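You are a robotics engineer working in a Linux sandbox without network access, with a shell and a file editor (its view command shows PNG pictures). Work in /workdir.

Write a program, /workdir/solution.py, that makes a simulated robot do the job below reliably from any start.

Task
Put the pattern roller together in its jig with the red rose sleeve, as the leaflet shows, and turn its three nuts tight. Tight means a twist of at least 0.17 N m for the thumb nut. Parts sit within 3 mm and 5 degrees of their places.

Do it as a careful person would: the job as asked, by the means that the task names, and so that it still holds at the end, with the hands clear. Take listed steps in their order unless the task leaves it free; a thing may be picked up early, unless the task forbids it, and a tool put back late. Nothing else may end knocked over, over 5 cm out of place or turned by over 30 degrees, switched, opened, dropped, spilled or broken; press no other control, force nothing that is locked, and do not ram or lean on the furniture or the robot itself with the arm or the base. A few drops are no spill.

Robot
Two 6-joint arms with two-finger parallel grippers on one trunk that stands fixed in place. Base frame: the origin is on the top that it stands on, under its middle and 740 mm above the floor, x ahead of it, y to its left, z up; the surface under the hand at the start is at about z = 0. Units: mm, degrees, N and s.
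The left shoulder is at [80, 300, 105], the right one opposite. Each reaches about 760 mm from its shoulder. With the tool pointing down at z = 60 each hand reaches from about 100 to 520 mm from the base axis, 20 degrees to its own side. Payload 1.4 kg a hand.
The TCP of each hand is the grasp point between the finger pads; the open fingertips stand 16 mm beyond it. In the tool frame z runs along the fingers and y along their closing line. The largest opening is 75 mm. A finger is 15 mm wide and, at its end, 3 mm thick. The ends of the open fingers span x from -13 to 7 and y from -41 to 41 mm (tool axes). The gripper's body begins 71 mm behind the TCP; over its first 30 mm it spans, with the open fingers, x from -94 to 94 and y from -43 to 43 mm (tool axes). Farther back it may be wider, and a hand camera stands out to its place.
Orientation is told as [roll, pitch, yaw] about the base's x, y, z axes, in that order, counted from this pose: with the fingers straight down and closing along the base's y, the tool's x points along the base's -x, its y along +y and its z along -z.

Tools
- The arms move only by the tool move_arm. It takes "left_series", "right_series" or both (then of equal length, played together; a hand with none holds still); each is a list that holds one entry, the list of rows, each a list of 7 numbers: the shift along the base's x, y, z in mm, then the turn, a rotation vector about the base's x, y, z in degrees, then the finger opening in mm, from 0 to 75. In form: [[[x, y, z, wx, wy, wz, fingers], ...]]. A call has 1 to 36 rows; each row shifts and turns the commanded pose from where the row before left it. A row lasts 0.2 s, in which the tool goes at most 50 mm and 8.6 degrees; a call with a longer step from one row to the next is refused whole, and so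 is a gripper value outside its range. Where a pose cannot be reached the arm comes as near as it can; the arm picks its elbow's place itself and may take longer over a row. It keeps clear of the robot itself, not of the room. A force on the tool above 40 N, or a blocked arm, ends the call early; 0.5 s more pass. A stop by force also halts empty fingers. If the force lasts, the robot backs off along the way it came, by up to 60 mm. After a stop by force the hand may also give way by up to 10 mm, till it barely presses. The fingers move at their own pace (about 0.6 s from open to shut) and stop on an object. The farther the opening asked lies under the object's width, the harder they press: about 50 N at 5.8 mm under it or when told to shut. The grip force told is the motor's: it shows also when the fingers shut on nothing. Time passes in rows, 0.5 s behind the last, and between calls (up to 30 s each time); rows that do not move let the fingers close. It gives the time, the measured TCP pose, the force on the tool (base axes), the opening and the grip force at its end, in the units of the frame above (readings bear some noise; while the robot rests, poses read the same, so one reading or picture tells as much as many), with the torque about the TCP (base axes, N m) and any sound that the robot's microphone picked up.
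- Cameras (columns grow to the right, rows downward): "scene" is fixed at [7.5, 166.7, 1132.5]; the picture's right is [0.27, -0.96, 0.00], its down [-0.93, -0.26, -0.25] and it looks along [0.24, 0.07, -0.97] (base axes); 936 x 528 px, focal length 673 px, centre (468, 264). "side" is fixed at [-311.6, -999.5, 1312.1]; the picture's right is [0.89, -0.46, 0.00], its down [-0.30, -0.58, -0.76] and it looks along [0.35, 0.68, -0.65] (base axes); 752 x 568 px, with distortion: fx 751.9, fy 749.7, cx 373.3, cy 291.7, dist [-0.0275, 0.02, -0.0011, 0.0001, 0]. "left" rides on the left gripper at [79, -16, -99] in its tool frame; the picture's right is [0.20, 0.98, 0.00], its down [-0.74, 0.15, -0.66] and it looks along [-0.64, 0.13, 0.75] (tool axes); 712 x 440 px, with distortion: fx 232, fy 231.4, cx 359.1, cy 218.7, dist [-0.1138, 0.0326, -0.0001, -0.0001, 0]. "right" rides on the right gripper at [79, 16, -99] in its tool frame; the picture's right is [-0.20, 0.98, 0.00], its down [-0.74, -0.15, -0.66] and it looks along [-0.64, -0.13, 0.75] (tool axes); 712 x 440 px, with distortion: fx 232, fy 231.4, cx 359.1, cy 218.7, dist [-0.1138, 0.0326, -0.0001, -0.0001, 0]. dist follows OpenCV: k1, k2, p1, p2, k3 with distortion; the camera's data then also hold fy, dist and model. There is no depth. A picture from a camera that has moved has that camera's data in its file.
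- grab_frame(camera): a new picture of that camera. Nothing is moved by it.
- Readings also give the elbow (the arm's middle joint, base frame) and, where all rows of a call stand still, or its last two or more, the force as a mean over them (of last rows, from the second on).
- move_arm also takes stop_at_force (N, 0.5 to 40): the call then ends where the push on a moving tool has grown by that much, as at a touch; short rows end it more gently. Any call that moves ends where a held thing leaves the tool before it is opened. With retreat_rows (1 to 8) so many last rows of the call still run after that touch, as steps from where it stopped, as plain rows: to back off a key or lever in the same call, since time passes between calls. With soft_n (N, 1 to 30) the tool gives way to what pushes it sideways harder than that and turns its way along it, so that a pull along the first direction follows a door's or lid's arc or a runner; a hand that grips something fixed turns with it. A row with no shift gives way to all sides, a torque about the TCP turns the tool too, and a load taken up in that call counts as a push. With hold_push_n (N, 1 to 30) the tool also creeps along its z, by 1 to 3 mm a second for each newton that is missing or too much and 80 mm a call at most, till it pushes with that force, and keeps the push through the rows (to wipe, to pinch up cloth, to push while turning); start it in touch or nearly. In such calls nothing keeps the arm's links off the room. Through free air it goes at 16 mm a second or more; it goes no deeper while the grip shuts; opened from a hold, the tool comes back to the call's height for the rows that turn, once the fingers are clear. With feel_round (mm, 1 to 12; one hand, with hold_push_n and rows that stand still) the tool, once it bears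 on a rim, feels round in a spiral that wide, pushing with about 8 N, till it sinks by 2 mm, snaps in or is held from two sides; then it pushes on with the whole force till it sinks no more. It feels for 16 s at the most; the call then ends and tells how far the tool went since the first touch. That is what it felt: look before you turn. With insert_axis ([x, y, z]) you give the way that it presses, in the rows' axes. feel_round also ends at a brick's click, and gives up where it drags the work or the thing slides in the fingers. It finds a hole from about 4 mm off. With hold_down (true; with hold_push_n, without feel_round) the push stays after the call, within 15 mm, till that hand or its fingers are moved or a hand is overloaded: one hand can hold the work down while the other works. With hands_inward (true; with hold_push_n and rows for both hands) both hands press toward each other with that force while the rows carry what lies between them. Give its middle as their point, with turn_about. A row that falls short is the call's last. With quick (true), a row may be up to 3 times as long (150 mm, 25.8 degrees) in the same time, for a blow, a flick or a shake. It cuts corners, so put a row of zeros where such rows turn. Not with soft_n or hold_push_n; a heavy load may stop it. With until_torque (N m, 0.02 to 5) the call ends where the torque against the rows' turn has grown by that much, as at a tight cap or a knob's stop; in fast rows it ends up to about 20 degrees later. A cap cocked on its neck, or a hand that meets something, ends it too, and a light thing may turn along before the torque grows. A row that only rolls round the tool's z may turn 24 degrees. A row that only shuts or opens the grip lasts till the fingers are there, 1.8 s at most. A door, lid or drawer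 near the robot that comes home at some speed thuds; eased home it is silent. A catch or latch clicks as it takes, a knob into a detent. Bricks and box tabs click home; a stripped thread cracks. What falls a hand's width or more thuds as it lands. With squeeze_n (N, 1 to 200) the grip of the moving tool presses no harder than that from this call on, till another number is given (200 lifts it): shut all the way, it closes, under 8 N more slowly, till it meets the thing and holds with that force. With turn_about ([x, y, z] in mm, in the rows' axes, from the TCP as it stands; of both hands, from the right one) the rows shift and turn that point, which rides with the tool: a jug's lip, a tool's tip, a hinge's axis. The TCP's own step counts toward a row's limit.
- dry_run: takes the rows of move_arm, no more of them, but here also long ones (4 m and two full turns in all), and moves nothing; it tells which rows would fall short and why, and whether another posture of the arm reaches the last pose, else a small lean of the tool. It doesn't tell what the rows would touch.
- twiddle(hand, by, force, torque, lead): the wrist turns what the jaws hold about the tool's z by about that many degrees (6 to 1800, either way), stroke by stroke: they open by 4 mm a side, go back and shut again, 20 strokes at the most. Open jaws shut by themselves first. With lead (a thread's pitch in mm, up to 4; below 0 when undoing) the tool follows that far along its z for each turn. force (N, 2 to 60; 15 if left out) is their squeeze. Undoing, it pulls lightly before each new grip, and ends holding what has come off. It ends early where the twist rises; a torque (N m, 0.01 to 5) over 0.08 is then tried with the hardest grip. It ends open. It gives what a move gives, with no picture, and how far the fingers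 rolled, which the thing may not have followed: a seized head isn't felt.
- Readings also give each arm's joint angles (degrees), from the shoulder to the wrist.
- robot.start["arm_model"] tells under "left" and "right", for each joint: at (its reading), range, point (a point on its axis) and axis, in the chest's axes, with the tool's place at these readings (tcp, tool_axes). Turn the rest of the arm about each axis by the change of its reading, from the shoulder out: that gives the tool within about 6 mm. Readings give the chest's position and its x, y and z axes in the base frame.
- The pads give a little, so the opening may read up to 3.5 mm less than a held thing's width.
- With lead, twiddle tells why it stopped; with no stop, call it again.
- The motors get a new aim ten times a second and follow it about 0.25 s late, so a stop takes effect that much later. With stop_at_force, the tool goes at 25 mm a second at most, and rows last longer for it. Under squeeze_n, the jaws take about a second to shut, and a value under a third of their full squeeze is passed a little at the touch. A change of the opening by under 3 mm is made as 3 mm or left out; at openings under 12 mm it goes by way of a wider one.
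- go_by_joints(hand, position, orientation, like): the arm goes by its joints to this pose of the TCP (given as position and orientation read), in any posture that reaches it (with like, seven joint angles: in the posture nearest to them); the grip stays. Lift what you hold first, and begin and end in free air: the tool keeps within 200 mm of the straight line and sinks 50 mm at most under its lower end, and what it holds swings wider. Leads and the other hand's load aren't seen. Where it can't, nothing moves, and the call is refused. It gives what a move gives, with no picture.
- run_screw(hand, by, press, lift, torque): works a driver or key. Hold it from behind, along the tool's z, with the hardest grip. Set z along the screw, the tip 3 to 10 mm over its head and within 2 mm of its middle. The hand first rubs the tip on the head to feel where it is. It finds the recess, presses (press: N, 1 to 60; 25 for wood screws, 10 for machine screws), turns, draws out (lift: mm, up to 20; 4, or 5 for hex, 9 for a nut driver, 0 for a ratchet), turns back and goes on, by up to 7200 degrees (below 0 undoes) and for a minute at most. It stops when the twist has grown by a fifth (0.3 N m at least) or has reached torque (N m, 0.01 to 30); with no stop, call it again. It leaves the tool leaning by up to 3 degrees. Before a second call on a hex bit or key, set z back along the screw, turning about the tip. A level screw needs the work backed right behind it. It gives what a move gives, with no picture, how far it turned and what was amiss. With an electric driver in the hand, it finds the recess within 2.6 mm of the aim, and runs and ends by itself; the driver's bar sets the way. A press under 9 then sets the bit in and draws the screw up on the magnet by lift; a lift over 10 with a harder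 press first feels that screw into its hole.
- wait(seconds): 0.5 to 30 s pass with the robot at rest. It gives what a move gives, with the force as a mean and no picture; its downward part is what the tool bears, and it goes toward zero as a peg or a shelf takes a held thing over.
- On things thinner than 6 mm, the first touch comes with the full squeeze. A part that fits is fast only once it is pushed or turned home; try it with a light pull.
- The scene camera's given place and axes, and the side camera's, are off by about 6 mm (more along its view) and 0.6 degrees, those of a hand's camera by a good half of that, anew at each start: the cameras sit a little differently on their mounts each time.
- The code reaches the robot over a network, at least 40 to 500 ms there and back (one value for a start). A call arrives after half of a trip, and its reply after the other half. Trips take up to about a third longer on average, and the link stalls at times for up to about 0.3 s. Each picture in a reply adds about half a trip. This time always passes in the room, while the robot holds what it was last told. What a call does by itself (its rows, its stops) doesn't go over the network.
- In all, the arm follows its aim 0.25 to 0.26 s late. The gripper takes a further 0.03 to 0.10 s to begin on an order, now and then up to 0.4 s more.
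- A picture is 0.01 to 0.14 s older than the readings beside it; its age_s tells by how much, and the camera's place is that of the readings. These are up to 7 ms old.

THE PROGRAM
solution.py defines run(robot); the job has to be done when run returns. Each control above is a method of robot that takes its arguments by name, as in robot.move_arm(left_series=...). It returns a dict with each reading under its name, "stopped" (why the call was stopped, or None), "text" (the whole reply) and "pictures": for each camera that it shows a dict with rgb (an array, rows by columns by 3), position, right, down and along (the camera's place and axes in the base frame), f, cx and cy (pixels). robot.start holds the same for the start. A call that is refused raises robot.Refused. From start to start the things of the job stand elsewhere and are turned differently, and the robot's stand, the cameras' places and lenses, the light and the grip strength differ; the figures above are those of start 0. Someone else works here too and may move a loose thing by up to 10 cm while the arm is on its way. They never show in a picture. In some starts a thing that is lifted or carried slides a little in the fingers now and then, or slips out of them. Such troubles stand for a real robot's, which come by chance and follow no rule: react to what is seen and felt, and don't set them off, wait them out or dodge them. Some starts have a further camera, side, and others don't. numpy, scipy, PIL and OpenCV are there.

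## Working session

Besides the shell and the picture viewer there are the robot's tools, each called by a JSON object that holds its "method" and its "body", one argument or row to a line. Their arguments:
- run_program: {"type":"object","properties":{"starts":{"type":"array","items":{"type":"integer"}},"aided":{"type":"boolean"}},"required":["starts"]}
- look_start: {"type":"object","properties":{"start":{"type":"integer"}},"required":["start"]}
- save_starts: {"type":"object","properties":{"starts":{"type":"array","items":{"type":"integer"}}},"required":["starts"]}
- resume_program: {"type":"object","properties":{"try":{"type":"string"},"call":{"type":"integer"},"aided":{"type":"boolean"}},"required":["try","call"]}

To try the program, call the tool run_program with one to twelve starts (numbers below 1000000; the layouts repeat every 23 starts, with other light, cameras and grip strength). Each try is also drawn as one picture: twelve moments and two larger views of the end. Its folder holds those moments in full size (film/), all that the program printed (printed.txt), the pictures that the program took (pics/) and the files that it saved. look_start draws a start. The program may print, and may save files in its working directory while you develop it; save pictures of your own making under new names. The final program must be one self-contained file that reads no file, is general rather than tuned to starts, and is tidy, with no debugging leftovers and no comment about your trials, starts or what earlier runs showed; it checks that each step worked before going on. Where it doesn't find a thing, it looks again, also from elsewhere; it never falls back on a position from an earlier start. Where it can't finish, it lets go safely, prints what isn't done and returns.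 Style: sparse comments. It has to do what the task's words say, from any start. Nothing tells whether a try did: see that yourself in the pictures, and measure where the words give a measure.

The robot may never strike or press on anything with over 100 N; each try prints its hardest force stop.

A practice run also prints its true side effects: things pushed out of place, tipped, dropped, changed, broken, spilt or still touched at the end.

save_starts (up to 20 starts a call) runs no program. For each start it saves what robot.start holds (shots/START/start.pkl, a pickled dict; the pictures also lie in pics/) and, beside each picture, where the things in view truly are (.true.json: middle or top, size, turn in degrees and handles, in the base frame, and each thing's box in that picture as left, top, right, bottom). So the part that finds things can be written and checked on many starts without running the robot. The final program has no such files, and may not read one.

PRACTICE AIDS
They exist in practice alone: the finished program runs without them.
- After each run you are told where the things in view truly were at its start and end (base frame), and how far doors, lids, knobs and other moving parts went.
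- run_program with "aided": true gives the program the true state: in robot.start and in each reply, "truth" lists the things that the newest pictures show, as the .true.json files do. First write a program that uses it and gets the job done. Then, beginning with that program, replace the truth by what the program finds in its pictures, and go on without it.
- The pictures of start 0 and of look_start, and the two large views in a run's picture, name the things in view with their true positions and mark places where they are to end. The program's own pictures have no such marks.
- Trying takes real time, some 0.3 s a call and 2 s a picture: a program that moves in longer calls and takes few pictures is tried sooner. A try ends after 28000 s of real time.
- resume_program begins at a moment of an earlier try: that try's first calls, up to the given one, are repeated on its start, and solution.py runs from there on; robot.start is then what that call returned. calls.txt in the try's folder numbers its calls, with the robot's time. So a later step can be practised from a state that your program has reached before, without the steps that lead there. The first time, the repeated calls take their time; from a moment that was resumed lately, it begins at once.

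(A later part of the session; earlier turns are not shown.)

{"method": "run_program", "body": {
  "starts": [0],
  "aided": true
}}

```text
start 0: the program ran to its end; ended at 34 s after 32 calls; force stops 0; side effects: none; picture: runs/004_start0/film.png
truly, at the start (base frame, mm): wooden core middle [441.0, 454.0, 50.0], turned -51.0 degrees; rose sleeve middle [132.0, 606.0, 48.0], turned 119.0 degrees; foam roller middle [247.0, 632.0, 50.0], turned 160.0 degrees; wooden handle middle [388.0, 349.0, 51.0], turned -28.0 degrees; side plate middle [424.0, 199.0, 18.0], turned -62.0 degrees; thumb nut middle [241.0, 169.0, 7.0], turned -121.0 degrees; thumb nut middle [192.0, 219.0, 7.0], turned -20.0 degrees; thumb nut middle [229.0, 285.0, 7.0], turned -64.0 degrees; roller frame middle [325.0, 350.0, 74.0], turned -90.0 degrees; plate rest middle [424.0, 199.0, 7.0], turned -62.0 degrees; roller leaflet middle [600.0, 333.0, 133.0], turned -92.0 degrees; door leaflet middle [614.0, -340.0, 133.0], turned -90.0 degrees; long beading strip middle [345.0, -118.0, 8.0], turned 0.0 degrees; long beading strip middle [345.0, -70.0, 8.0], turned 2.0 degrees; corner rose middle [385.0, 50.0, 10.0], turned -87.0 degrees; corner rose middle [450.0, 50.0, 10.0], turned -92.0 degrees
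truly, at the end (base frame, mm): wooden core middle [441.0, 454.0, 50.0], turned -51.0 degrees; rose sleeve middle [132.0, 606.0, 48.0], turned 119.0 degrees; foam roller middle [247.0, 632.0, 50.0], turned 160.0 degrees; wooden handle middle [433.0, 363.0, 15.0], turned -73.0 degrees; side plate middle [424.0, 199.0, 18.0], turned -62.0 degrees; thumb nut middle [241.0, 169.0, 7.0], turned -121.0 degrees; thumb nut middle [192.0, 219.0, 7.0], turned -20.0 degrees; thumb nut middle [229.0, 285.0, 7.0], turned -64.0 degrees; roller frame middle [308.0, 336.0, 79.0], turned -143.0 degrees; door leaflet middle [614.0, -340.0, 133.0], turned -90.0 degrees; long beading strip middle [345.0, -118.0, 8.0], turned 0.0 degrees; plate rest middle [424.0, 199.0, 7.0], turned -62.0 degrees; long beading strip middle [345.0, -70.0, 8.0], turned 2.0 degrees; roller leaflet middle [600.0, 333.0, 133.0], turned -92.0 degrees; ribbed sleeve middle [395.0, 620.0, 48.0], turned 0.0 degrees; corner rose middle [385.0, -12.0, 10.0], turned -94.0 degrees
02, -0.03, 0.01] w 74.9 None []
go t 12.7 cmd [330. 354. 240.] pos [328.9, 353.0, 163.7] [-0.1, -0.4, 0.2] F [-1.2, -0.2, -1.0] M [0.05, 0.0, -0.01] w 74.9 None []
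go t 13.6 cmd [330. 356. 240.] pos [328.7, 355.1, 163.3] [-0.1, -0.3, 0.3] F [-1.0, -1.0, -1.3] M [-0.01, 0.05, -0.03] w 74.9 None []
go t 14.5 cmd [330. 356. 242.] pos [328.8, 355.1, 165.1] [0.0, -0.4, 0.3] F [-1.2, -0.5, -0.8] M [0.05, 0.0, 0.0] w 74.9 None []
go t 15.4 cmd [330. 356. 244.] pos [328.8, 355.9, 167.8] [0.0, -0.5, 0.2] F [-1.6, -0.7, -1.9] M [0.0, 0.04, -0.01] w 74.9 None []
go t 16.3 cmd [330. 356. 246.] pos [328.3, 355.7, 169.1] [0.0, -0.4, 0.3] F [1.3, 0.0, 1.3] M [0.01, -0.03, 0.03] w 74.9 None []
time: 17.9
left_position: [328.4, 355.7, 169.1]
left_orientation: [0.0, -0.4, 0.3]
left_wrist_force: [0.4, 0.8, 0.7]
left_mean force: [1.04, -0.03, 0.29]
left_moment: [0.04, 0.02, -0.02]
left_grip_width: 74.9
left_finger_force: 0.0
left_joint angles: [-10.2, 10.3, 0.0, 83.2, 86.1, 89.9, -10.0]
left_elbow: [126.2, 311.8, 365.0]
right_position: [398.6, -297.9, 131.7]
right_orientation: [0.1, -0.1, -0.1]
right_wrist_force: [-1.0, -0.3, 0.8]
right_mean force: [0.12, -0.15, 0.15]
right_moment: [0.01, -0.01, 0.04]
right_grip_width: 74.9
right_finger_force: 0.1
right_joint angles: [0.2, 24.9, 0.0, 72.5, 82.4, 89.9, 0.4]
right_elbow: [190.9, -298.9, 344.1]
chest position: [0.1, 0.2, 104.7]
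chest axes: [[1.0, 0.0, 0.0], [0.0, 1.0, 0.0], [0.0, 0.0, 1.0]]
v1 t 19.4 cmd [330. 418. 170.] pos [324.0, 406.7, 97.7] [-2.6, 0.0, 1.1] F [0.4, -3.5, 9.3] M [0.04, 0.07, 0.01] w 74.2 None []
v2 t 21.8 cmd [330. 418. 220.] pos [329.1, 418.9, 141.0] [0.3, -0.8, 44.5] F [-3.7, -1.0, -4.9] M [0.07, 0.03, 0.0] w 74.2 None []
v3 t 24.2 cmd [330. 350. 220.] pos [327.2, 352.3, 141.4] [0.6, -1.0, 89.9] F [1.6, 1.3, -1.6] M [-0.03, 0.05, 0.01] w 74.2 None []
v4 t 27.8 cmd [330. 350. 220.] pos [329.8, 351.9, 142.3] [0.5, -0.7, 0.2] F [1.0, -0.2, -1.4] M [0.12, -0.03, 0.02] w 74.2 None []
v5 t 31.3 cmd [330. 350. 220.] pos [329.7, 348.9, 142.4] [0.2, -0.7, -90.0] F [2.1, -0.2, -1.9] M [-0.02, -0.03, 0.06] w 74.2 None []
v6 t 33.5 cmd [300. 350. 220.] pos [317.3, 348.4, 141.1] [-6.0, 9.3, -58.5] F [-3.0, -0.8, -2.0] M [-0.19, 0.32, 0.15] w 74.9 None []
left hand would fall short: row 1 (row 1: joint 4 at its end (1 is at the shoulder); short by 197.0 mm and 29.0 degrees; no clear posture reaches the last pose from here; it does with the tool turned by [16.0, -25.0, 3.0] degrees about the base axes)
24.42193341255188
```

```bash
cd /workdir; ls runs/004_start0 runs/004_start0/pics runs/004_start0/film; head -c 5200 runs/004_start0/printed.txt; head -8 runs/004_start0/calls.txt | cut -c1-250
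```

```text
runs/004_start0:
calls.txt
film
film.png
log.pkl
pics
printed.txt
solution.py

runs/004_start0/film:
00_0s.png
01_5s.png
02_5s.png
03_11s.png
04_16s.png
05_16s.png
06_22s.png
07_22s.png
08_28s.png
09_33s.png
10_33s.png
11_34s.png

runs/004_start0/pics:
000_left.json
000_left.png
000_right.json
000_right.png
000_scene.json
000_scene.png
000_side.json
000_side.png
002_left.json
002_left.png
024_left.json
024_left.png
027_left.json
027_left.png
029_left.json
029_left.png
032_left.json
032_left.png
034_left.json
034_left.png
037_left.json
037_left.png
['Refused', 'start']
go t 1.0 cmd [398.4 298.2 231.5] pos [398.1, 298.1, 155.2] [-0.2, -0.4, 0.2] F [-3.7, 0.7, -2.5] M [-0.01, -0.04, -0.03] w 74.9 None []
time: 1.0
left_position: [398.1, 298.1, 155.2]
left_orientation: [-0.2, -0.4, 0.2]
left_wrist_force: [-3.7, 0.7, -2.5]
left_moment: [-0.01, -0.04, -0.03]
left_grip_width: 74.9
left_finger_force: 0.1
left_joint angles: [0.2, 25.5, 0.0, 66.2, 87.9, 89.8, 0.3]
left_elbow: [194.1, 300.0, 342.8]
left hand out of reach, approached as far as the arm can: row 2 (row 2: joint 4 at its end (1 is at the shoulder); short by 26.0 mm and 0.0 degrees)
right_position: [398.6, -297.9, 131.7]
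right_orientation: [0.1, -0.1, -0.1]
right_wrist_force: [-1.1, 1.0, -0.5]
right_moment: [-0.04, 0.0, 0.02]
right_grip_width: 74.9
right_finger_force: 0.1
right_joint angles: [0.3, 24.9, 0.0, 72.5, 82.4, 89.9, 0.4]
right_elbow: [190.9, -298.9, 344.1]
left joints allow a turn about the tool's z of: [120.0, -120.0]
chest position: [0.1, 0.2, 104.7]
chest axes: [[1.0, 0.0, 0.0], [0.0, 1.0, 0.0], [0.0, 0.0, 1.0]]
0.6262350082397461
taken
1.4289214611053467
go t 2.6 cmd [330. 350. 240.] pos [328.4, 351.1, 162.7] [-0.1, -0.3, 0.3] F [3.2, 0.2, 1.8] M [0.02, -0.02, 0.02] w 74.9 None []
go t 3.5 cmd [330. 350. 240.] pos [328.2, 351.0, 162.7] [-0.1, -0.3, 0.3] F [2.5, 0.5, 1.4] M [0.0, 0.0, 0.04] w 74.9 None []
go t 4.5 cmd [331. 350. 240.] pos [329.3, 350.5, 163.7] [0.0, -0.5, 0.2] F [-1.3, -0.6, -0.9] M [0.06, -0.02, 0.0] w 74.9 None []
go t 5.4 cmd [332. 350. 240.] pos [330.5, 351.0, 163.6] [0.0, -0.5, 0.2] F [-1.0, 0.4, -0.9] M [0.01, 0.0, -0.01] w 74.9 None []
go t 6.3 cmd [333. 350. 240.] pos [331.5, 350.0, 163.8] [0.0, -0.5, 0.1] F [-3.5, -0.4, -2.6] M [0.04, -0.01, -0.05] w 74.9 None []
go t 7.2 cmd [334. 350. 240.] pos [332.9, 350.0, 163.8] [0.0, -0.5, 0.0] F [-2.2, 0.0, -1.2] M [0.01, 0.0, -0.02] w 74.9 None []
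go t 8.0 cmd [333. 350. 240.] pos [331.7, 349.4, 163.3] [-0.1, -0.4, 0.1] F [1.4, 0.8, 0.9] M [0.03, -0.04, -0.01] w 74.9 None []
go t 8.9 cmd [332. 350. 240.] pos [331.2, 349.6, 163.7] [-0.1, -0.4, 0.1] F [2.0, 0.4, -0.2] M [0.0, -0.03, -0.02] w 74.9 None []
go t 9.8 cmd [331. 350. 240.] pos [329.3, 349.6, 163.5] [-0.1, -0.3, 0.2] F [0.9, -0.4, 0.7] M [0.01, 0.02, -0.02] w 74.9 None []
go t 10.7 cmd [330. 350. 240.] pos [328.4, 349.6, 163.5] [-0.1, -0.3, 0.2] F [1.5, 0.9, 0.9] M [-0.02, 0.01, 0.0] w 74.9 None []
go t 11.6 cmd [330. 352. 240.] pos [328.4, 350.9, 163.7] [-0.1, -0.3, 0.2] F [-1.4, -0.9, -0.5] M [-0.02, -0.03, 0.01] w 74.9 None []
go t 12.7 cmd [330. 354. 240.] pos [328.9, 353.0, 163.7] [-0.1, -0.4, 0.2] F [-1.2, -0.2, -1.0] M [0.05, 0.0, -0.01] w 74.9 None []
go t 13.6 cmd [330. 356. 240.] pos [328.7, 355.1, 163.3] [-0.1, -0.3, 0.3] F [-1.0, -1.0, -1.3] M [-0.01, 0.05, -0.03] w 74.9 None []
go t 14.5 cmd [330. 356. 242.] pos [328.8, 355.1, 165.1] [0.0, -0.4, 0.3] F [-1.2, -0.5, -0.8] M [0.05, 0.0, 0.0] w 74.9 None []
go t 15.4 cmd [330. 356. 244.] pos [328.8, 355.9, 167.8] [0.0, -0.5, 0.2] F [-1.6, -0.7, -1.9] M [0.0, 0.04, -0.01] w 74.9 None []
go t 16.3 cmd [330. 356. 246.] pos [328.3, 355.7, 169.1] [0.0, -0.4, 0.3] F [1.3, 0.0, 1.3] M [0.01, -0.03, 0.03] w 74.9 None []
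time: 17.9
left_position: [328.4, 355.7, 169.1]
left_orientation: [0.0, -0.4, 0.3]
left_wrist_force: [0.4, 0.8, 0.7]
left_mean force: [1.04, -0.03, 0.29]
left_moment: [0.04, 0.02, -0.02]
left_grip_width: 74.9
left_finger_force: 0.0
left_joint angles: [-10.2, 10.3, 0.0, 83.2, 86.1, 89.9, -10.0]
left_elbow: [126.2, 311.8, 365.0]
right_position: [398.6, -297.9, 131.7]
right_orientation: [0.1, -0.1, -0.1]
right_wrist_force: [-1.0, -0.3, 0.8]
right_mean force: [0.12, -0.15, 0.15]
right_moment: [0.01, -0.01, 0.04]
right_grip_width: 74.9
right_finger_force: 0.1
right_joint angles: [0.2, 24.9, 0.0, 72.5, 82.4, 89.9, 0.4]
right_elbow: [190.9, -298.9, 344.1]
chest position: [0.1, 0.2, 104.7]
chest axes: [[1.0, 0.0, 0.0], [0.0, 1.0, 0.0], [0.0, 0.0, 1.0]]
v1 t 19.4 cmd [330. 418. 170.] pos [324.0, 406.7, 97.7] [-2.6, 0.0, 1.1] F [0.4, -3.5, 9.3] M [0.04, 0.07, 0.01] w 74.2 None []
v2 t 21.8 cmd [330. 418. 220.] pos [329.1, 418.9, 141.0] [0.3, -0.8, 44.5] F [-3.7, -1.0, -4.9] M [0.07, 0.03, 0.0] w 74.2 None []
v3 t 24.2 cmd [330. 350. 220.] pos [327.2, 352.3, 141.4] [0.6, -1.0, 89.9] F [1.6, 1.3, -1.6] M [-0.03, 0.05, 0.01] w 74.2 None []
v4 t 27.8 cmd [330. 350. 220.] pos [329.8, 351.9, 142.3] [0.5, -0.7, 0.2] F [1.0, -0.2, -1.4] M [0.12, -0.03, 0.02] w 74.2 None []
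v5 t 31.3 cmd [330. 350. 220.] pos [329.7, 348.9, 142.4] [0.2, -0.7, -90.0] F [2.1, -0.2, -1.9] M [-0.02, -0.03, 0.06] w 74.2 None []
v6 t 33.5 cmd [300. 350. 220.] pos [317.3, 348.4, 141.1] [-6.0, 9.3, -58.5] F [-3.0, -0.8, -2.0] M [-0.19, 0.32, 0.15] w 74.9 None []
left hand would fall short: row 1 (row 1: joint 4 at its end (1 is at the shoulder); short by 197.0 mm and 29.0 degrees; no clear posture reaches the last pose from here; it does with the tool turned by [16.0, -25.0, 3.0] degrees about the base axes)
24.42193341255188
1 1.0 s move_arm
2 1.2 s grab_frame
3 2.6 s move_arm
4 3.5 s move_arm
5 4.5 s move_arm
6 5.4 s move_arm
7 6.3 s move_arm
8 7.2 s move_arm
```

View /workdir/runs/004_start0/film.png

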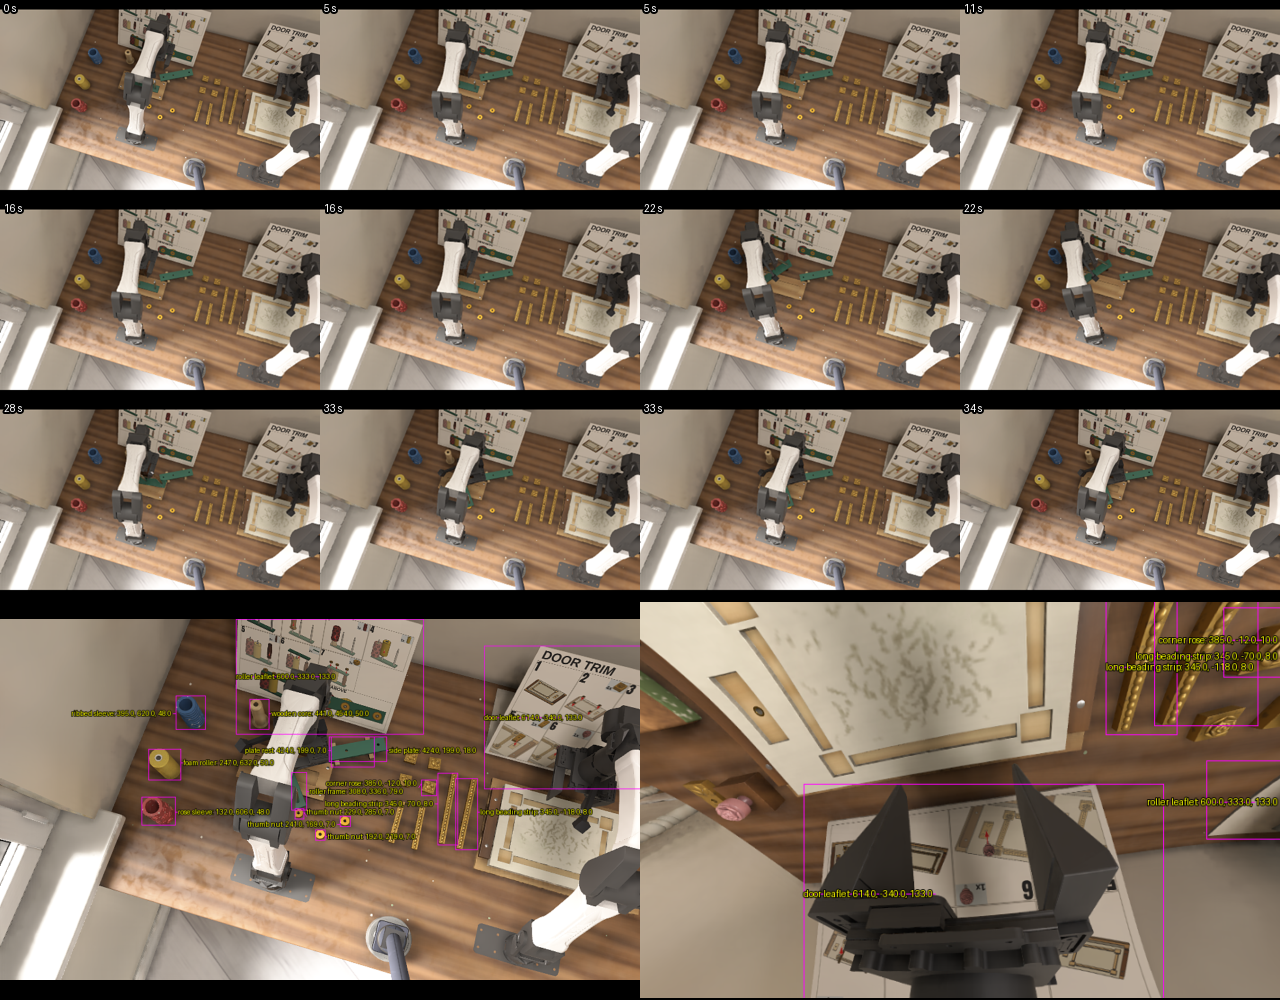

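```bash
cd /workdir; cat > dev/k0.py <<'E'
import pickle,numpy as np
from scipy.spatial.transform import Rotation as Rot
np.set_printoptions(precision=2,suppress=True,linewidth=150)
for s in (0,1,2,5,16):
  st=pickle.load(open(f'shots/{s}/start.pkl','rb'))
  for h in ('left','right'):
    m=st['arm_model'][h]
    P=np.array(m['point']);A=np.array(m['axis']);at=np.array(m['at'])
    ref=np.array([0,0,0,90,90,90,0.])
    R=np.eye(3);t=np.zeros(3);out=[]
    for i in range(7):
        if i==2: continue
        out.append((R@P[i]+t,R@A[i]))
        Ri=Rot.from_rotvec(A[i]/np.linalg.norm(A[i])*np.radians(ref[i]-at[i])).as_matrix()
        t=R@(P[i]-Ri@P[i])+t;R=R@Ri
    print(s,h,[o[0] for o in out],R@np.array(m['tcp'])+t)
    if s==0: print([o[1] for o in out],(R@np.array(m['tool_axes']).T))
    c=st['pictures'][h];Rt=Rot.from_euler('xyz',st[h+'_orientation'],degrees=True).as_matrix()@np.diag([-1,1,-1])
    print('  cam',Rt.T@(c['position']-st[h+'_position']),[ (Rt.T@c[k]).round(3).tolist() for k in('right','down','along')])
E
python3 dev/k0.py; python3 -c "
import pickle
L=pickle.load(open('runs/004_start0/log.pkl','rb'))
print(L[1].keys(), L[1]['pictures']['left'].keys()); print(L[0].keys()); print(L[1]['truth'][:2])
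"
```

```text
0 left [array([ 60. , 300. , -40.9]), array([ 80.  , 299.97,   0.  ]), array([ 79.97, 299.95, 264.05]), array([325.02, 299.98, 324.02]), array([364.46, 300.01, 249.99]), array([325.03, 299.99, 214.72])] [281.02 299.95  83.76]
[array([ 0.,  0., -1.]), array([0., 1., 0.]), array([ 0.,  1., -0.]), array([0., 1., 0.]), array([ 1., -0.,  0.]), array([-0.,  0.,  1.])] [[-1. -0.  0.]
 [-0.  1. -0.]
 [-0. -0. -1.]]
  cam [ 79.95 -14.87 -99.95] [[0.202, 0.979, -0.001], [-0.738, 0.152, -0.658], [-0.644, 0.134, 0.753]]
0 right [array([  60. , -300. ,  -40.9]), array([  80.  , -299.98,    0.  ]), array([  80.02, -299.95,  264.01]), array([ 325.01, -300.  ,  324.04]), array([ 364.43, -299.97,  250.04]), array([ 324.95, -299.96,  214.74])] [ 280.93 -300.01   83.74]
[array([0., 0., 1.]), array([-0.,  1.,  0.]), array([-0.,  1.,  0.]), array([-0.,  1.,  0.]), array([-1., -0.,  0.]), array([-0., -0., -1.])] [[-1.  0. -0.]
 [ 0.  1. -0.]
 [ 0. -0. -1.]]
  cam [ 79.99  16.59 -98.81] [[-0.202, 0.979, -0.001], [-0.738, -0.153, -0.657], [-0.644, -0.132, 0.754]]
1 left [array([ 60. , 300. , -40.9]), array([ 79.96, 299.99,   0.  ]), array([ 79.99, 299.98, 264.06]), array([324.97, 299.98, 324.05]), array([364.51, 299.99, 250.02]), array([325.  , 300.03, 214.75])] [281.   299.97  83.75]
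  cam [  77.46  -15.38 -100.05] [[0.203, 0.979, -0.002], [-0.738, 0.151, -0.657], [-0.643, 0.135, 0.754]]
1 right [array([  60. , -300. ,  -40.9]), array([  80.  , -299.99,    0.  ]), array([  79.97, -299.97,  264.01]), array([ 324.99, -299.97,  324.03]), array([ 364.45, -299.95,  250.04]), array([ 324.99, -299.97,  214.73])] [ 281.03 -299.99   83.74]
  cam [ 78.84  17.11 -98.49] [[-0.202, 0.979, -0.001], [-0.738, -0.153, -0.657], [-0.644, -0.132, 0.754]]
2 left [array([ 60. , 300. , -40.9]), array([ 79.96, 299.98,   0.  ]), array([ 80.04, 299.96, 264.06]), array([325.05, 299.97, 324.03]), array([364.5 , 299.99, 250.02]), array([325.06, 300.02, 214.73])] [281.02 300.02  83.77]
  cam [ 81.09 -17.17 -99.3 ] [[0.201, 0.98, 0.0], [-0.739, 0.152, -0.656], [-0.642, 0.132, 0.755]]
2 right [array([  60. , -300. ,  -40.9]), array([  80.  , -299.98,    0.  ]), array([  79.97, -299.94,  264.  ]), array([ 325.02, -299.95,  324.05]), array([ 364.48, -300.  ,  250.07]), array([ 325.02, -299.93,  214.75])] [ 280.93 -299.98   83.75]
  cam [ 79.14  15.39 -98.49] [[-0.203, 0.979, -0.001], [-0.739, -0.154, -0.656], [-0.642, -0.132, 0.755]]
5 left [array([ 60. , 300. , -40.9]), array([ 80.  , 299.98,   0.  ]), array([ 79.95, 300.01, 264.07]), array([324.92, 299.97, 324.05]), array([364.43, 300.03, 250.04]), array([324.94, 299.94, 214.75])] [281.   299.99  83.76]
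  cam [  77.2   -15.5  -100.14] [[0.202, 0.979, -0.0], [-0.738, 0.152, -0.657], [-0.644, 0.133, 0.754]]
5 right [array([  60. , -300. ,  -40.9]), array([  80.  , -299.97,    0.  ]), array([  79.99, -299.94,  264.02]), array([ 324.96, -299.98,  323.99]), array([ 364.53, -300.01,  250.02]), array([ 324.96, -299.95,  214.68])] [ 280.97 -300.01   83.75]
  cam [ 78.43  17.3  -98.33] [[-0.204, 0.979, -0.001], [-0.737, -0.154, -0.658], [-0.645, -0.133, 0.753]]
16 left [array([ 60. , 300. , -40.9]), array([ 79.96, 299.97,  -0.  ]), array([ 80.04, 299.96, 264.06]), array([325.  , 299.96, 324.03]), array([364.48, 299.97, 250.04]), array([325.01, 300.  , 214.73])] [281.02 299.98  83.76]
  cam [ 77.83 -15.98 -99.92] [[0.204, 0.979, 0.0], [-0.738, 0.154, -0.657], [-0.643, 0.134, 0.754]]
16 right [array([  60. , -300. ,  -40.9]), array([  80.  , -299.98,    0.  ]), array([  79.93, -300.01,  264.06]), array([ 325.04, -299.97,  323.96]), array([ 364.46, -300.02,  249.98]), array([ 324.96, -299.93,  214.66])] [ 280.95 -299.94   83.73]
  cam [ 78.5  17.  -98.6] [[-0.202, 0.979, 0.0], [-0.738, -0.152, -0.657], [-0.643, -0.133, 0.754]]
dict_keys(['stopped', 'text', 'taken', 'truth', 'pictures', 'tag', 'cmd']) dict_keys(['position', 'right', 'down', 'along', 'f', 'cx', 'cy', 'fy', 'dist', 'model', 'age_s', 'rgb'])
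dict_keys(['stopped', 'text', 'time', 'left_position', 'left_orientation', 'left_wrist_force', 'left_moment', 'left_grip_width', 'left_finger_force', 'left_joint angles', 'left_elbow', 'left hand out of reach, approached as far as the arm can', 'right_position', 'right_orientation', 'right_wrist_force', 'right_moment', 'right_grip_width', 'right_finger_force', 'right_joint angles', 'right_elbow', "left joints allow a turn about the tool's z of", 'chest position', 'chest axes', 'truth', 'pictures', 'tag', 'cmd'])
[{'name': 'wooden core', 'centre': [441.0, 454.0, 50.0], 'size': [44.0, 44.0, 100.0], 'yaw': -51.0, 'tilt': 0, 'foot_top_z': [0.0, 100.0]}, {'name': 'rose sleeve', 'centre': [132.0, 606.0, 48.0], 'size': [52.0, 52.0, 95.0], 'yaw': 119.0, 'tilt': 0, 'foot_top_z': [0.0, 95.0]}]
```

```bash
cd /workdir; python3 -c "
import cv2,numpy as np
a=cv2.imread('runs/004_start0/pics/002_left.png');b=cv2.imread('runs/004_start0/pics/024_left.png')
cv2.imwrite('pics/t.png',cv2.resize(np.vstack([a,b]),None,fx=1.6,fy=1.6,interpolation=cv2.INTER_CUBIC))
"
```

```text
(no output)
```

View /workdir/pics/t.png

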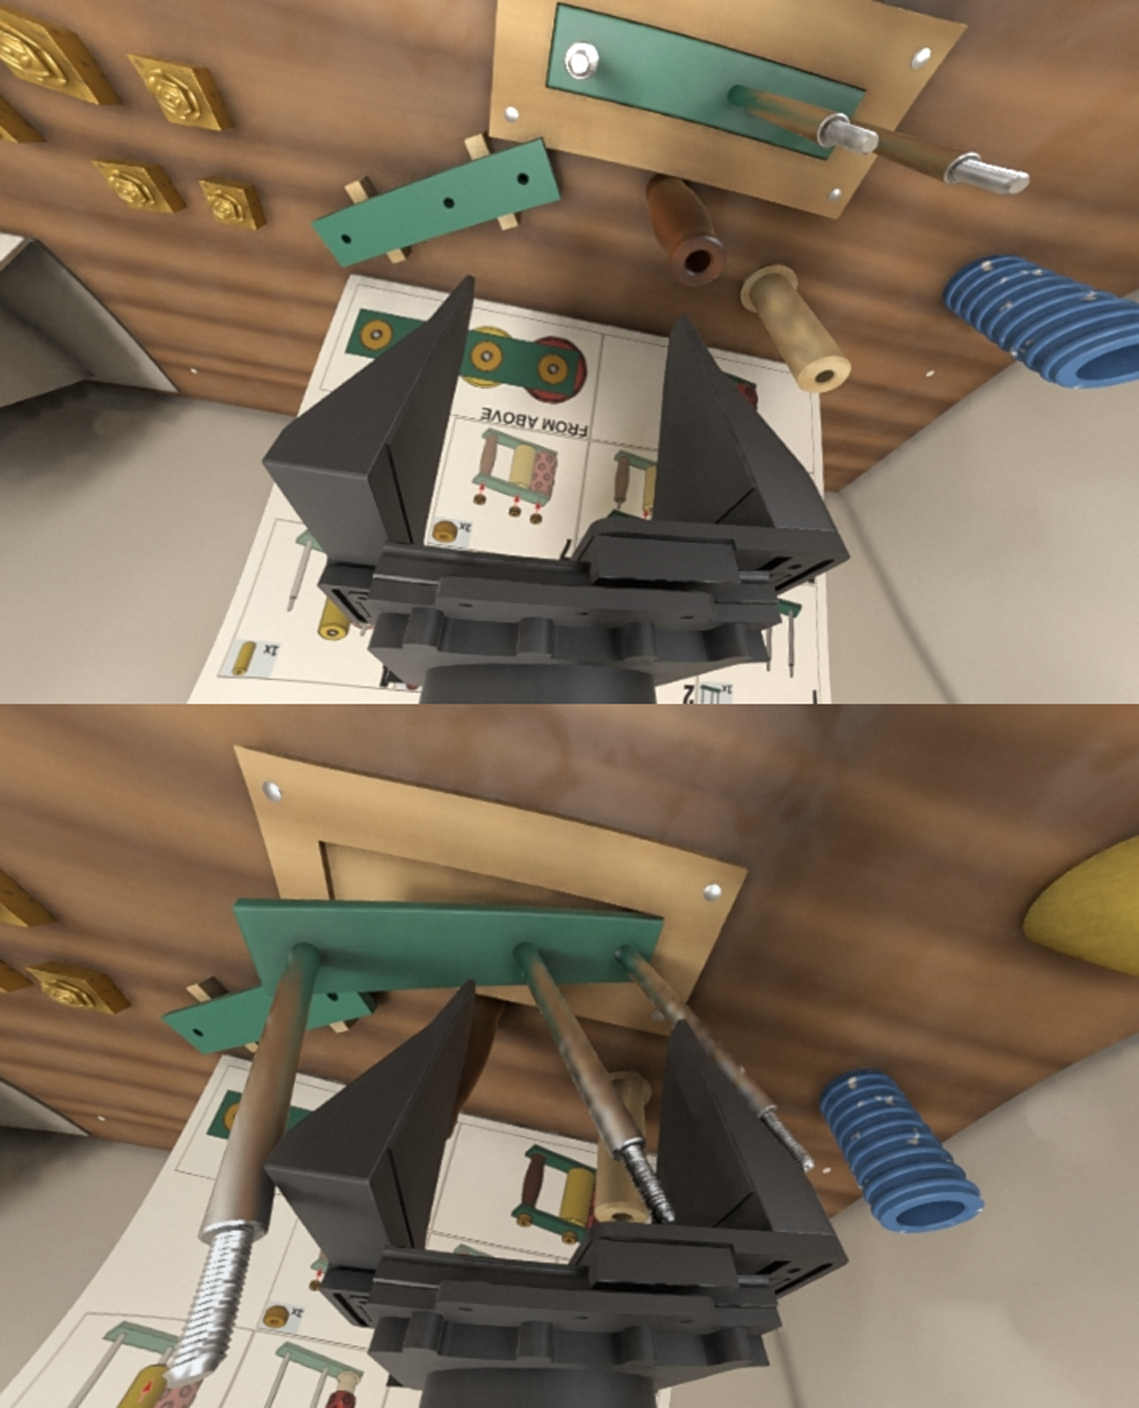

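```bash
cd /workdir; cat > dev/kin.py <<'E'
import numpy as np
from scipy.spatial.transform import Rotation as Rot
DOWN = np.diag([-1., 1., -1.])
LOW = np.array([-148., -88, 2, -88, 2, -118]); HIGH = np.array([173., 118, 175, 88, 178, 118])
def rot(axis, deg):
    c, s = np.cos(np.radians(deg)), np.sin(np.radians(deg))
    if axis == 'x': return np.array([[1, 0, 0], [0, c, -s], [0, s, c]])
    if axis == 'y': return np.array([[c, 0, s], [0, 1, 0], [-s, 0, c]])
    return np.array([[c, -s, 0], [s, c, 0], [0, 0, 1]])
def pose(R, p):
    T = np.eye(4); T[:3, :3] = R; T[:3, 3] = p; return T
def tool(p, az, tilt):
    return pose(rot('z', az) @ rot('y', -tilt) @ DOWN, p)
def fk(q, full=False):
    R = rot('z', -q[0]); p = np.array([60., 300, 105]) + R @ [20, 0, 0]; pts = [p]
    R = R @ rot('y', q[1]); p = p + R @ [0, 0, 264]; pts.append(p)
    R = R @ rot('y', q[2] - 90); p = p + R @ [245, 0, 60]; pts.append(p)
    R = R @ rot('y', q[3] - 90); p = p + R @ [0, 0, -74]; pts.append(p)
    R = R @ rot('x', q[4] - 90) @ rot('z', q[5]); p = p + R @ [-44, 0, -166.25]
    T = pose(R @ DOWN, p)
    return (T, pts) if full else T
def ik(T):
    R = T[:3, :3] @ DOWN; w = T[:3, 3] - R @ [-44, 0, -166.25] - [60, 300, 105]
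    az = np.degrees(np.arctan2(w[1], w[0])); M = rot('z', -az) @ R
    q5 = np.degrees(np.arcsin(np.clip(-M[1, 2], -1, 1))); s = np.degrees(np.arctan2(M[0, 2], M[2, 2]))
    q6 = np.degrees(np.arctan2(M[1, 0], M[1, 1]))
    a = np.hypot(w[0], w[1]) - 20 + 74*np.sin(np.radians(s)); b = w[2] + 74*np.cos(np.radians(s))
    fore = np.hypot(245, 60); c = (a*a + b*b - 264**2 - fore**2)/(2*264*fore)
    if abs(c) > 1: return None
    e = np.arccos(c)
    q2 = np.degrees(np.arctan2(a, b) - np.arctan2(fore*np.sin(e), 264 + fore*c))
    q3 = np.degrees(e + np.arctan2(60, 245))
    return np.array([-az, q2, q3, s + 180 - q2 - q3, q5 + 90, q6])
def margin(q): return -99 if q is None else min((q - LOW).min(), (HIGH - q).min())
def readT(o, h='left'): return pose(Rot.from_euler('xyz', o[h+'_orientation'], degrees=True).as_matrix() @ DOWN, o[h+'_position'])
def readq(o, h='left'): return np.delete(o[h+'_joint angles'], 2)
E
cat > dev/k1.py <<'E'
import sys; sys.path.insert(0,'dev')
from kin import *; import pickle
np.set_printoptions(precision=1,suppress=True,linewidth=150)
L=pickle.load(open('runs/004_start0/log.pkl','rb'))
for o in L[-14:]:
    if 'left_position' in o:
        T=readT(o);q=readq(o); print(fk(q)[:3,3]-T[:3,3], ik(T)-q)
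print('max z for vertical tool; rows: radius, cols: yaw offset')
for r in (200,240,270,300,320,345,380):
    print(r,[max([z for z in range(0,400) if margin(ik(tool([60+r,300,z],az,0)))>0],default=None) for az in (0,45,90,115)], 'tilt',[max([z for z in range(0,500) if margin(ik(tool([60+r,300,z],0,t)))>0],default=None) for t in (3,6,10,15,20,25,30)])
print('min radius at z=75')
for t in (0,10,15,20,25,30,45):
    print(t,[min([r for r in range(20,600) if margin(ik(tool([60+r,300,75],az,t)))>0],default=None) for az in (0,30,60,90,115)],ik(tool([200,300,75],0,t)))
print('sideways tilt at r=280')
for az in (45,60,75,90):
    print(az,[max([z for z in range(0,500) if margin(ik(tool([340,300,z],az,t)))>0],default=None) for t in (-45,-30,0,15,20,25,30,35,45,60)])
E
python3 dev/k1.py
```

```text
[-0.  -0.1 -0.1] [-0.   0.  -0.   0.   0.  -0.1]
[-0.2  0.   0. ] [ 0.   0.  -0.   0.   0.   0.1]
[-0.4  0.  -0.1] [ 0.  -0.   0.  -0.1 -0.1 -0. ]
[-0.3  0.3 -0. ] [ 0.1 -0.   0.  -0.1  0.   0.1]
[-0.  -0.4  0.2] [-0.   0.1 -0.  -0.   0.  -0. ]
[ 0.1 -0.3  0.2] [-0.   0.   0.  -0.   0.1 -0. ]
[0.2 0.1 0.2] [ 0.  -0.   0.1 -0.  -0.   0. ]
[0.1 0.  0.2] [ 0.   0.   0.1 -0.   0.1  0. ]
max z for vertical tool; rows: radius, cols: yaw offset
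200 [179, 177, 172, 167] tilt [189, 199, 212, 231, 249, 269, 291]
240 [179, 180, 179, 176] tilt [190, 202, 217, 237, 258, 279, 302]
270 [175, 177, 180, 179] tilt [188, 200, 217, 239, 260, 283, 306]
300 [168, 171, 177, 179] tilt [182, 195, 213, 236, 259, 283, 306]
320 [161, 165, 174, 177] tilt [176, 190, 209, 233, 257, 281, 305]
345 [150, 155, 167, 172] tilt [165, 181, 201, 226, 251, 276, 301]
380 [128, 136, 153, 161] tilt [146, 163, 185, 212, 239, 265, 291]
min radius at z=75
0 [20, 20, 20, 35, 59] [ -0.  -18.8 131.6  67.2  90.    0. ]
10 [20, 21, 30, 50, 73] [ -0.  -29.5 136.8  62.7  90.    0. ]
15 [21, 26, 40, 61, 82] [ -0.  -35.1 139.4  60.7  90.    0. ]
20 [24, 36, 53, 73, None] [ -0.  -40.9 142.1  58.8  90.    0. ]
25 [31, 49, 65, 84, None] [ -0.  -46.8 144.7  57.1  90.    0. ]
30 [46, 63, 77, 98, None] [ -0.  -53.  147.4  55.6  90.    0. ]
45 [89, 98, 108, 230, None] [ -0.  -73.1 154.9  53.2  90.    0. ]
sideways tilt at r=280
45 [2, 75, 176, 220, 234, 249, 263, 278, 307, 357]
60 [48, 102, 177, 207, 215, 224, 231, 238, 249, 255]
75 [95, 132, 178, 191, 193, 194, 194, 193, 184, 151]
90 [143, 165, 179, 173, 169, 164, 157, 148, 125, None]
```

```bash
cd /workdir; cat > dev/base.py <<'E'
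import pickle, time
np.set_printoptions(precision=1, suppress=True, linewidth=170)
LOG = []
class Arm:
    def __init__(s, robot):
        s.r = robot; s.last = robot.start; s.T = readT(s.last); s.g = 75
    def note(s, tag, o):
        if 'left_position' in o: s.last = o
        d = dict(s.last); d.update(o); d['tag'] = tag; d['cmd'] = s.T.copy(); LOG.append(d)
        if 'left_position' in o:
            e = Rot.from_matrix(readT(o)[:3,:3] @ s.T[:3,:3].T).as_rotvec(degrees=True)
            extra = [l for l in o['text'].split('\n') if not l.startswith(('left_','right_','chest','time'))]
            print(tag, 't', o['time'], 'pos', o['left_position'], 'err', readT(o)[:3,3]-s.T[:3,3], e, 'F', o['left_wrist_force'], 'M', o['left_moment'], 'w', o['left_grip_width'], o['left_finger_force'], o['stopped'] or '', extra or '')
        return o
    def play(s, Ts, tag='go', extra=0, **kw):
        rows = []
        for T in Ts:
            rows.append([*(T[:3,3]-s.T[:3,3]), *Rot.from_matrix(T[:3,:3] @ s.T[:3,:3].T).as_rotvec(degrees=True), s.g]); s.T = T
        rows += [[0,0,0,0,0,0,s.g]]*extra
        for i in range(0, len(rows), 36):
            out = s.r.move_arm(left_series=[[list(map(float, r)) for r in rows[i:i+36]]], **kw)
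        return s.note(tag, out)
    def line(s, T, step=30, turn=7, **kw):
        w = Rot.from_matrix(T[:3,:3] @ s.T[:3,:3].T).as_rotvec(); d = T[:3,3]-s.T[:3,3]
        n = int(max(1, np.ceil(np.linalg.norm(d)/step), np.ceil(np.degrees(np.linalg.norm(w))/turn)))
        Ts = [pose(Rot.from_rotvec(w*k/n).as_matrix() @ s.T[:3,:3], s.T[:3,3]+d*k/n) for k in range(1, n+1)]
        m = min(margin(ik(t)) for t in Ts)
        if m < 0.3: raise RuntimeError(f'limit {m} {ik(T)}')
        return s.play(Ts, **kw)
    def joint(s, T, **kw):
        a, b = ik(s.T), ik(T)
        if margin(b) < 0.3: raise RuntimeError(f'limit {b}')
        n = 1
        while True:
            Ts = [fk(a+(b-a)*k/n) for k in range(n+1)]
            if all(np.linalg.norm(x[:3,3]-y[:3,3]) < 35 and Rot.from_matrix(x[:3,:3] @ y[:3,:3].T).magnitude() < np.radians(8) for x, y in zip(Ts, Ts[1:])): break
            n += 1
        return s.play(Ts[1:], **kw)
    def shift(s, d, **kw): return s.line(pose(s.T[:3,:3], s.T[:3,3]+d), **kw)
    def pic(s, cam='left', tag='pic'):
        return s.note(tag, s.r.grab_frame(camera=cam))
def save(): pickle.dump(LOG, open('log.pkl', 'wb'))
def find(o, name): return [t for t in o['truth'] if t['name'] == name]
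E
cat > dev/e2.py <<'E'
def run(robot):
    a = Arm(robot)
    try:
        jx, jy, _ = find(robot.start, 'roller frame')[0]['centre']
        p = a.T[:3,3]
        az0 = np.degrees(np.arctan2(p[1]-300, p[0]-60))
        a.line(tool([p[0], p[1], 150], 0, 5))
        a.line(tool([p[0], p[1], 230], az0, 25))
        azj = np.degrees(np.arctan2(jy-300, jx-60))
        for dx, dy, z, az, t in [(0,0,230,0,20),(0,68,230,0,20),(0,68,230,30,25),(0,-68,230,-30,25),(0,16,230,60,38),(0,16,230,-60,38),(50,0,200,0,15),(-50,0,200,0,15),(0,0,165,0,0),(0,0,165,60,0),(0,0,165,-60,0),(0,0,165,-100,0),(0,0,165,100,0),(0,0,230,0,20),(60,0,300,0,30),(0,0,230,0,20)]:
            a.joint(tool([jx+dx, jy+dy, z], azj+az, t), extra=2); a.pic()
        a.g = 0; a.shift([0,0,0], extra=4); a.pic()
        a.g = 40; a.shift([0,0,0], extra=4); a.pic()
        a.g = 75
        a.joint(tool([300, 0, 250], -50, 35), extra=2); a.pic(); a.pic('right'); a.pic('scene'); a.pic('side')
        a.joint(tool([250, 0, 250], -50, 80), extra=2); a.pic(); a.pic('scene'); a.pic('side')
    finally:
        save()
E
cat dev/kin.py dev/base.py dev/e2.py > solution.py
```

```text
(no output)
```

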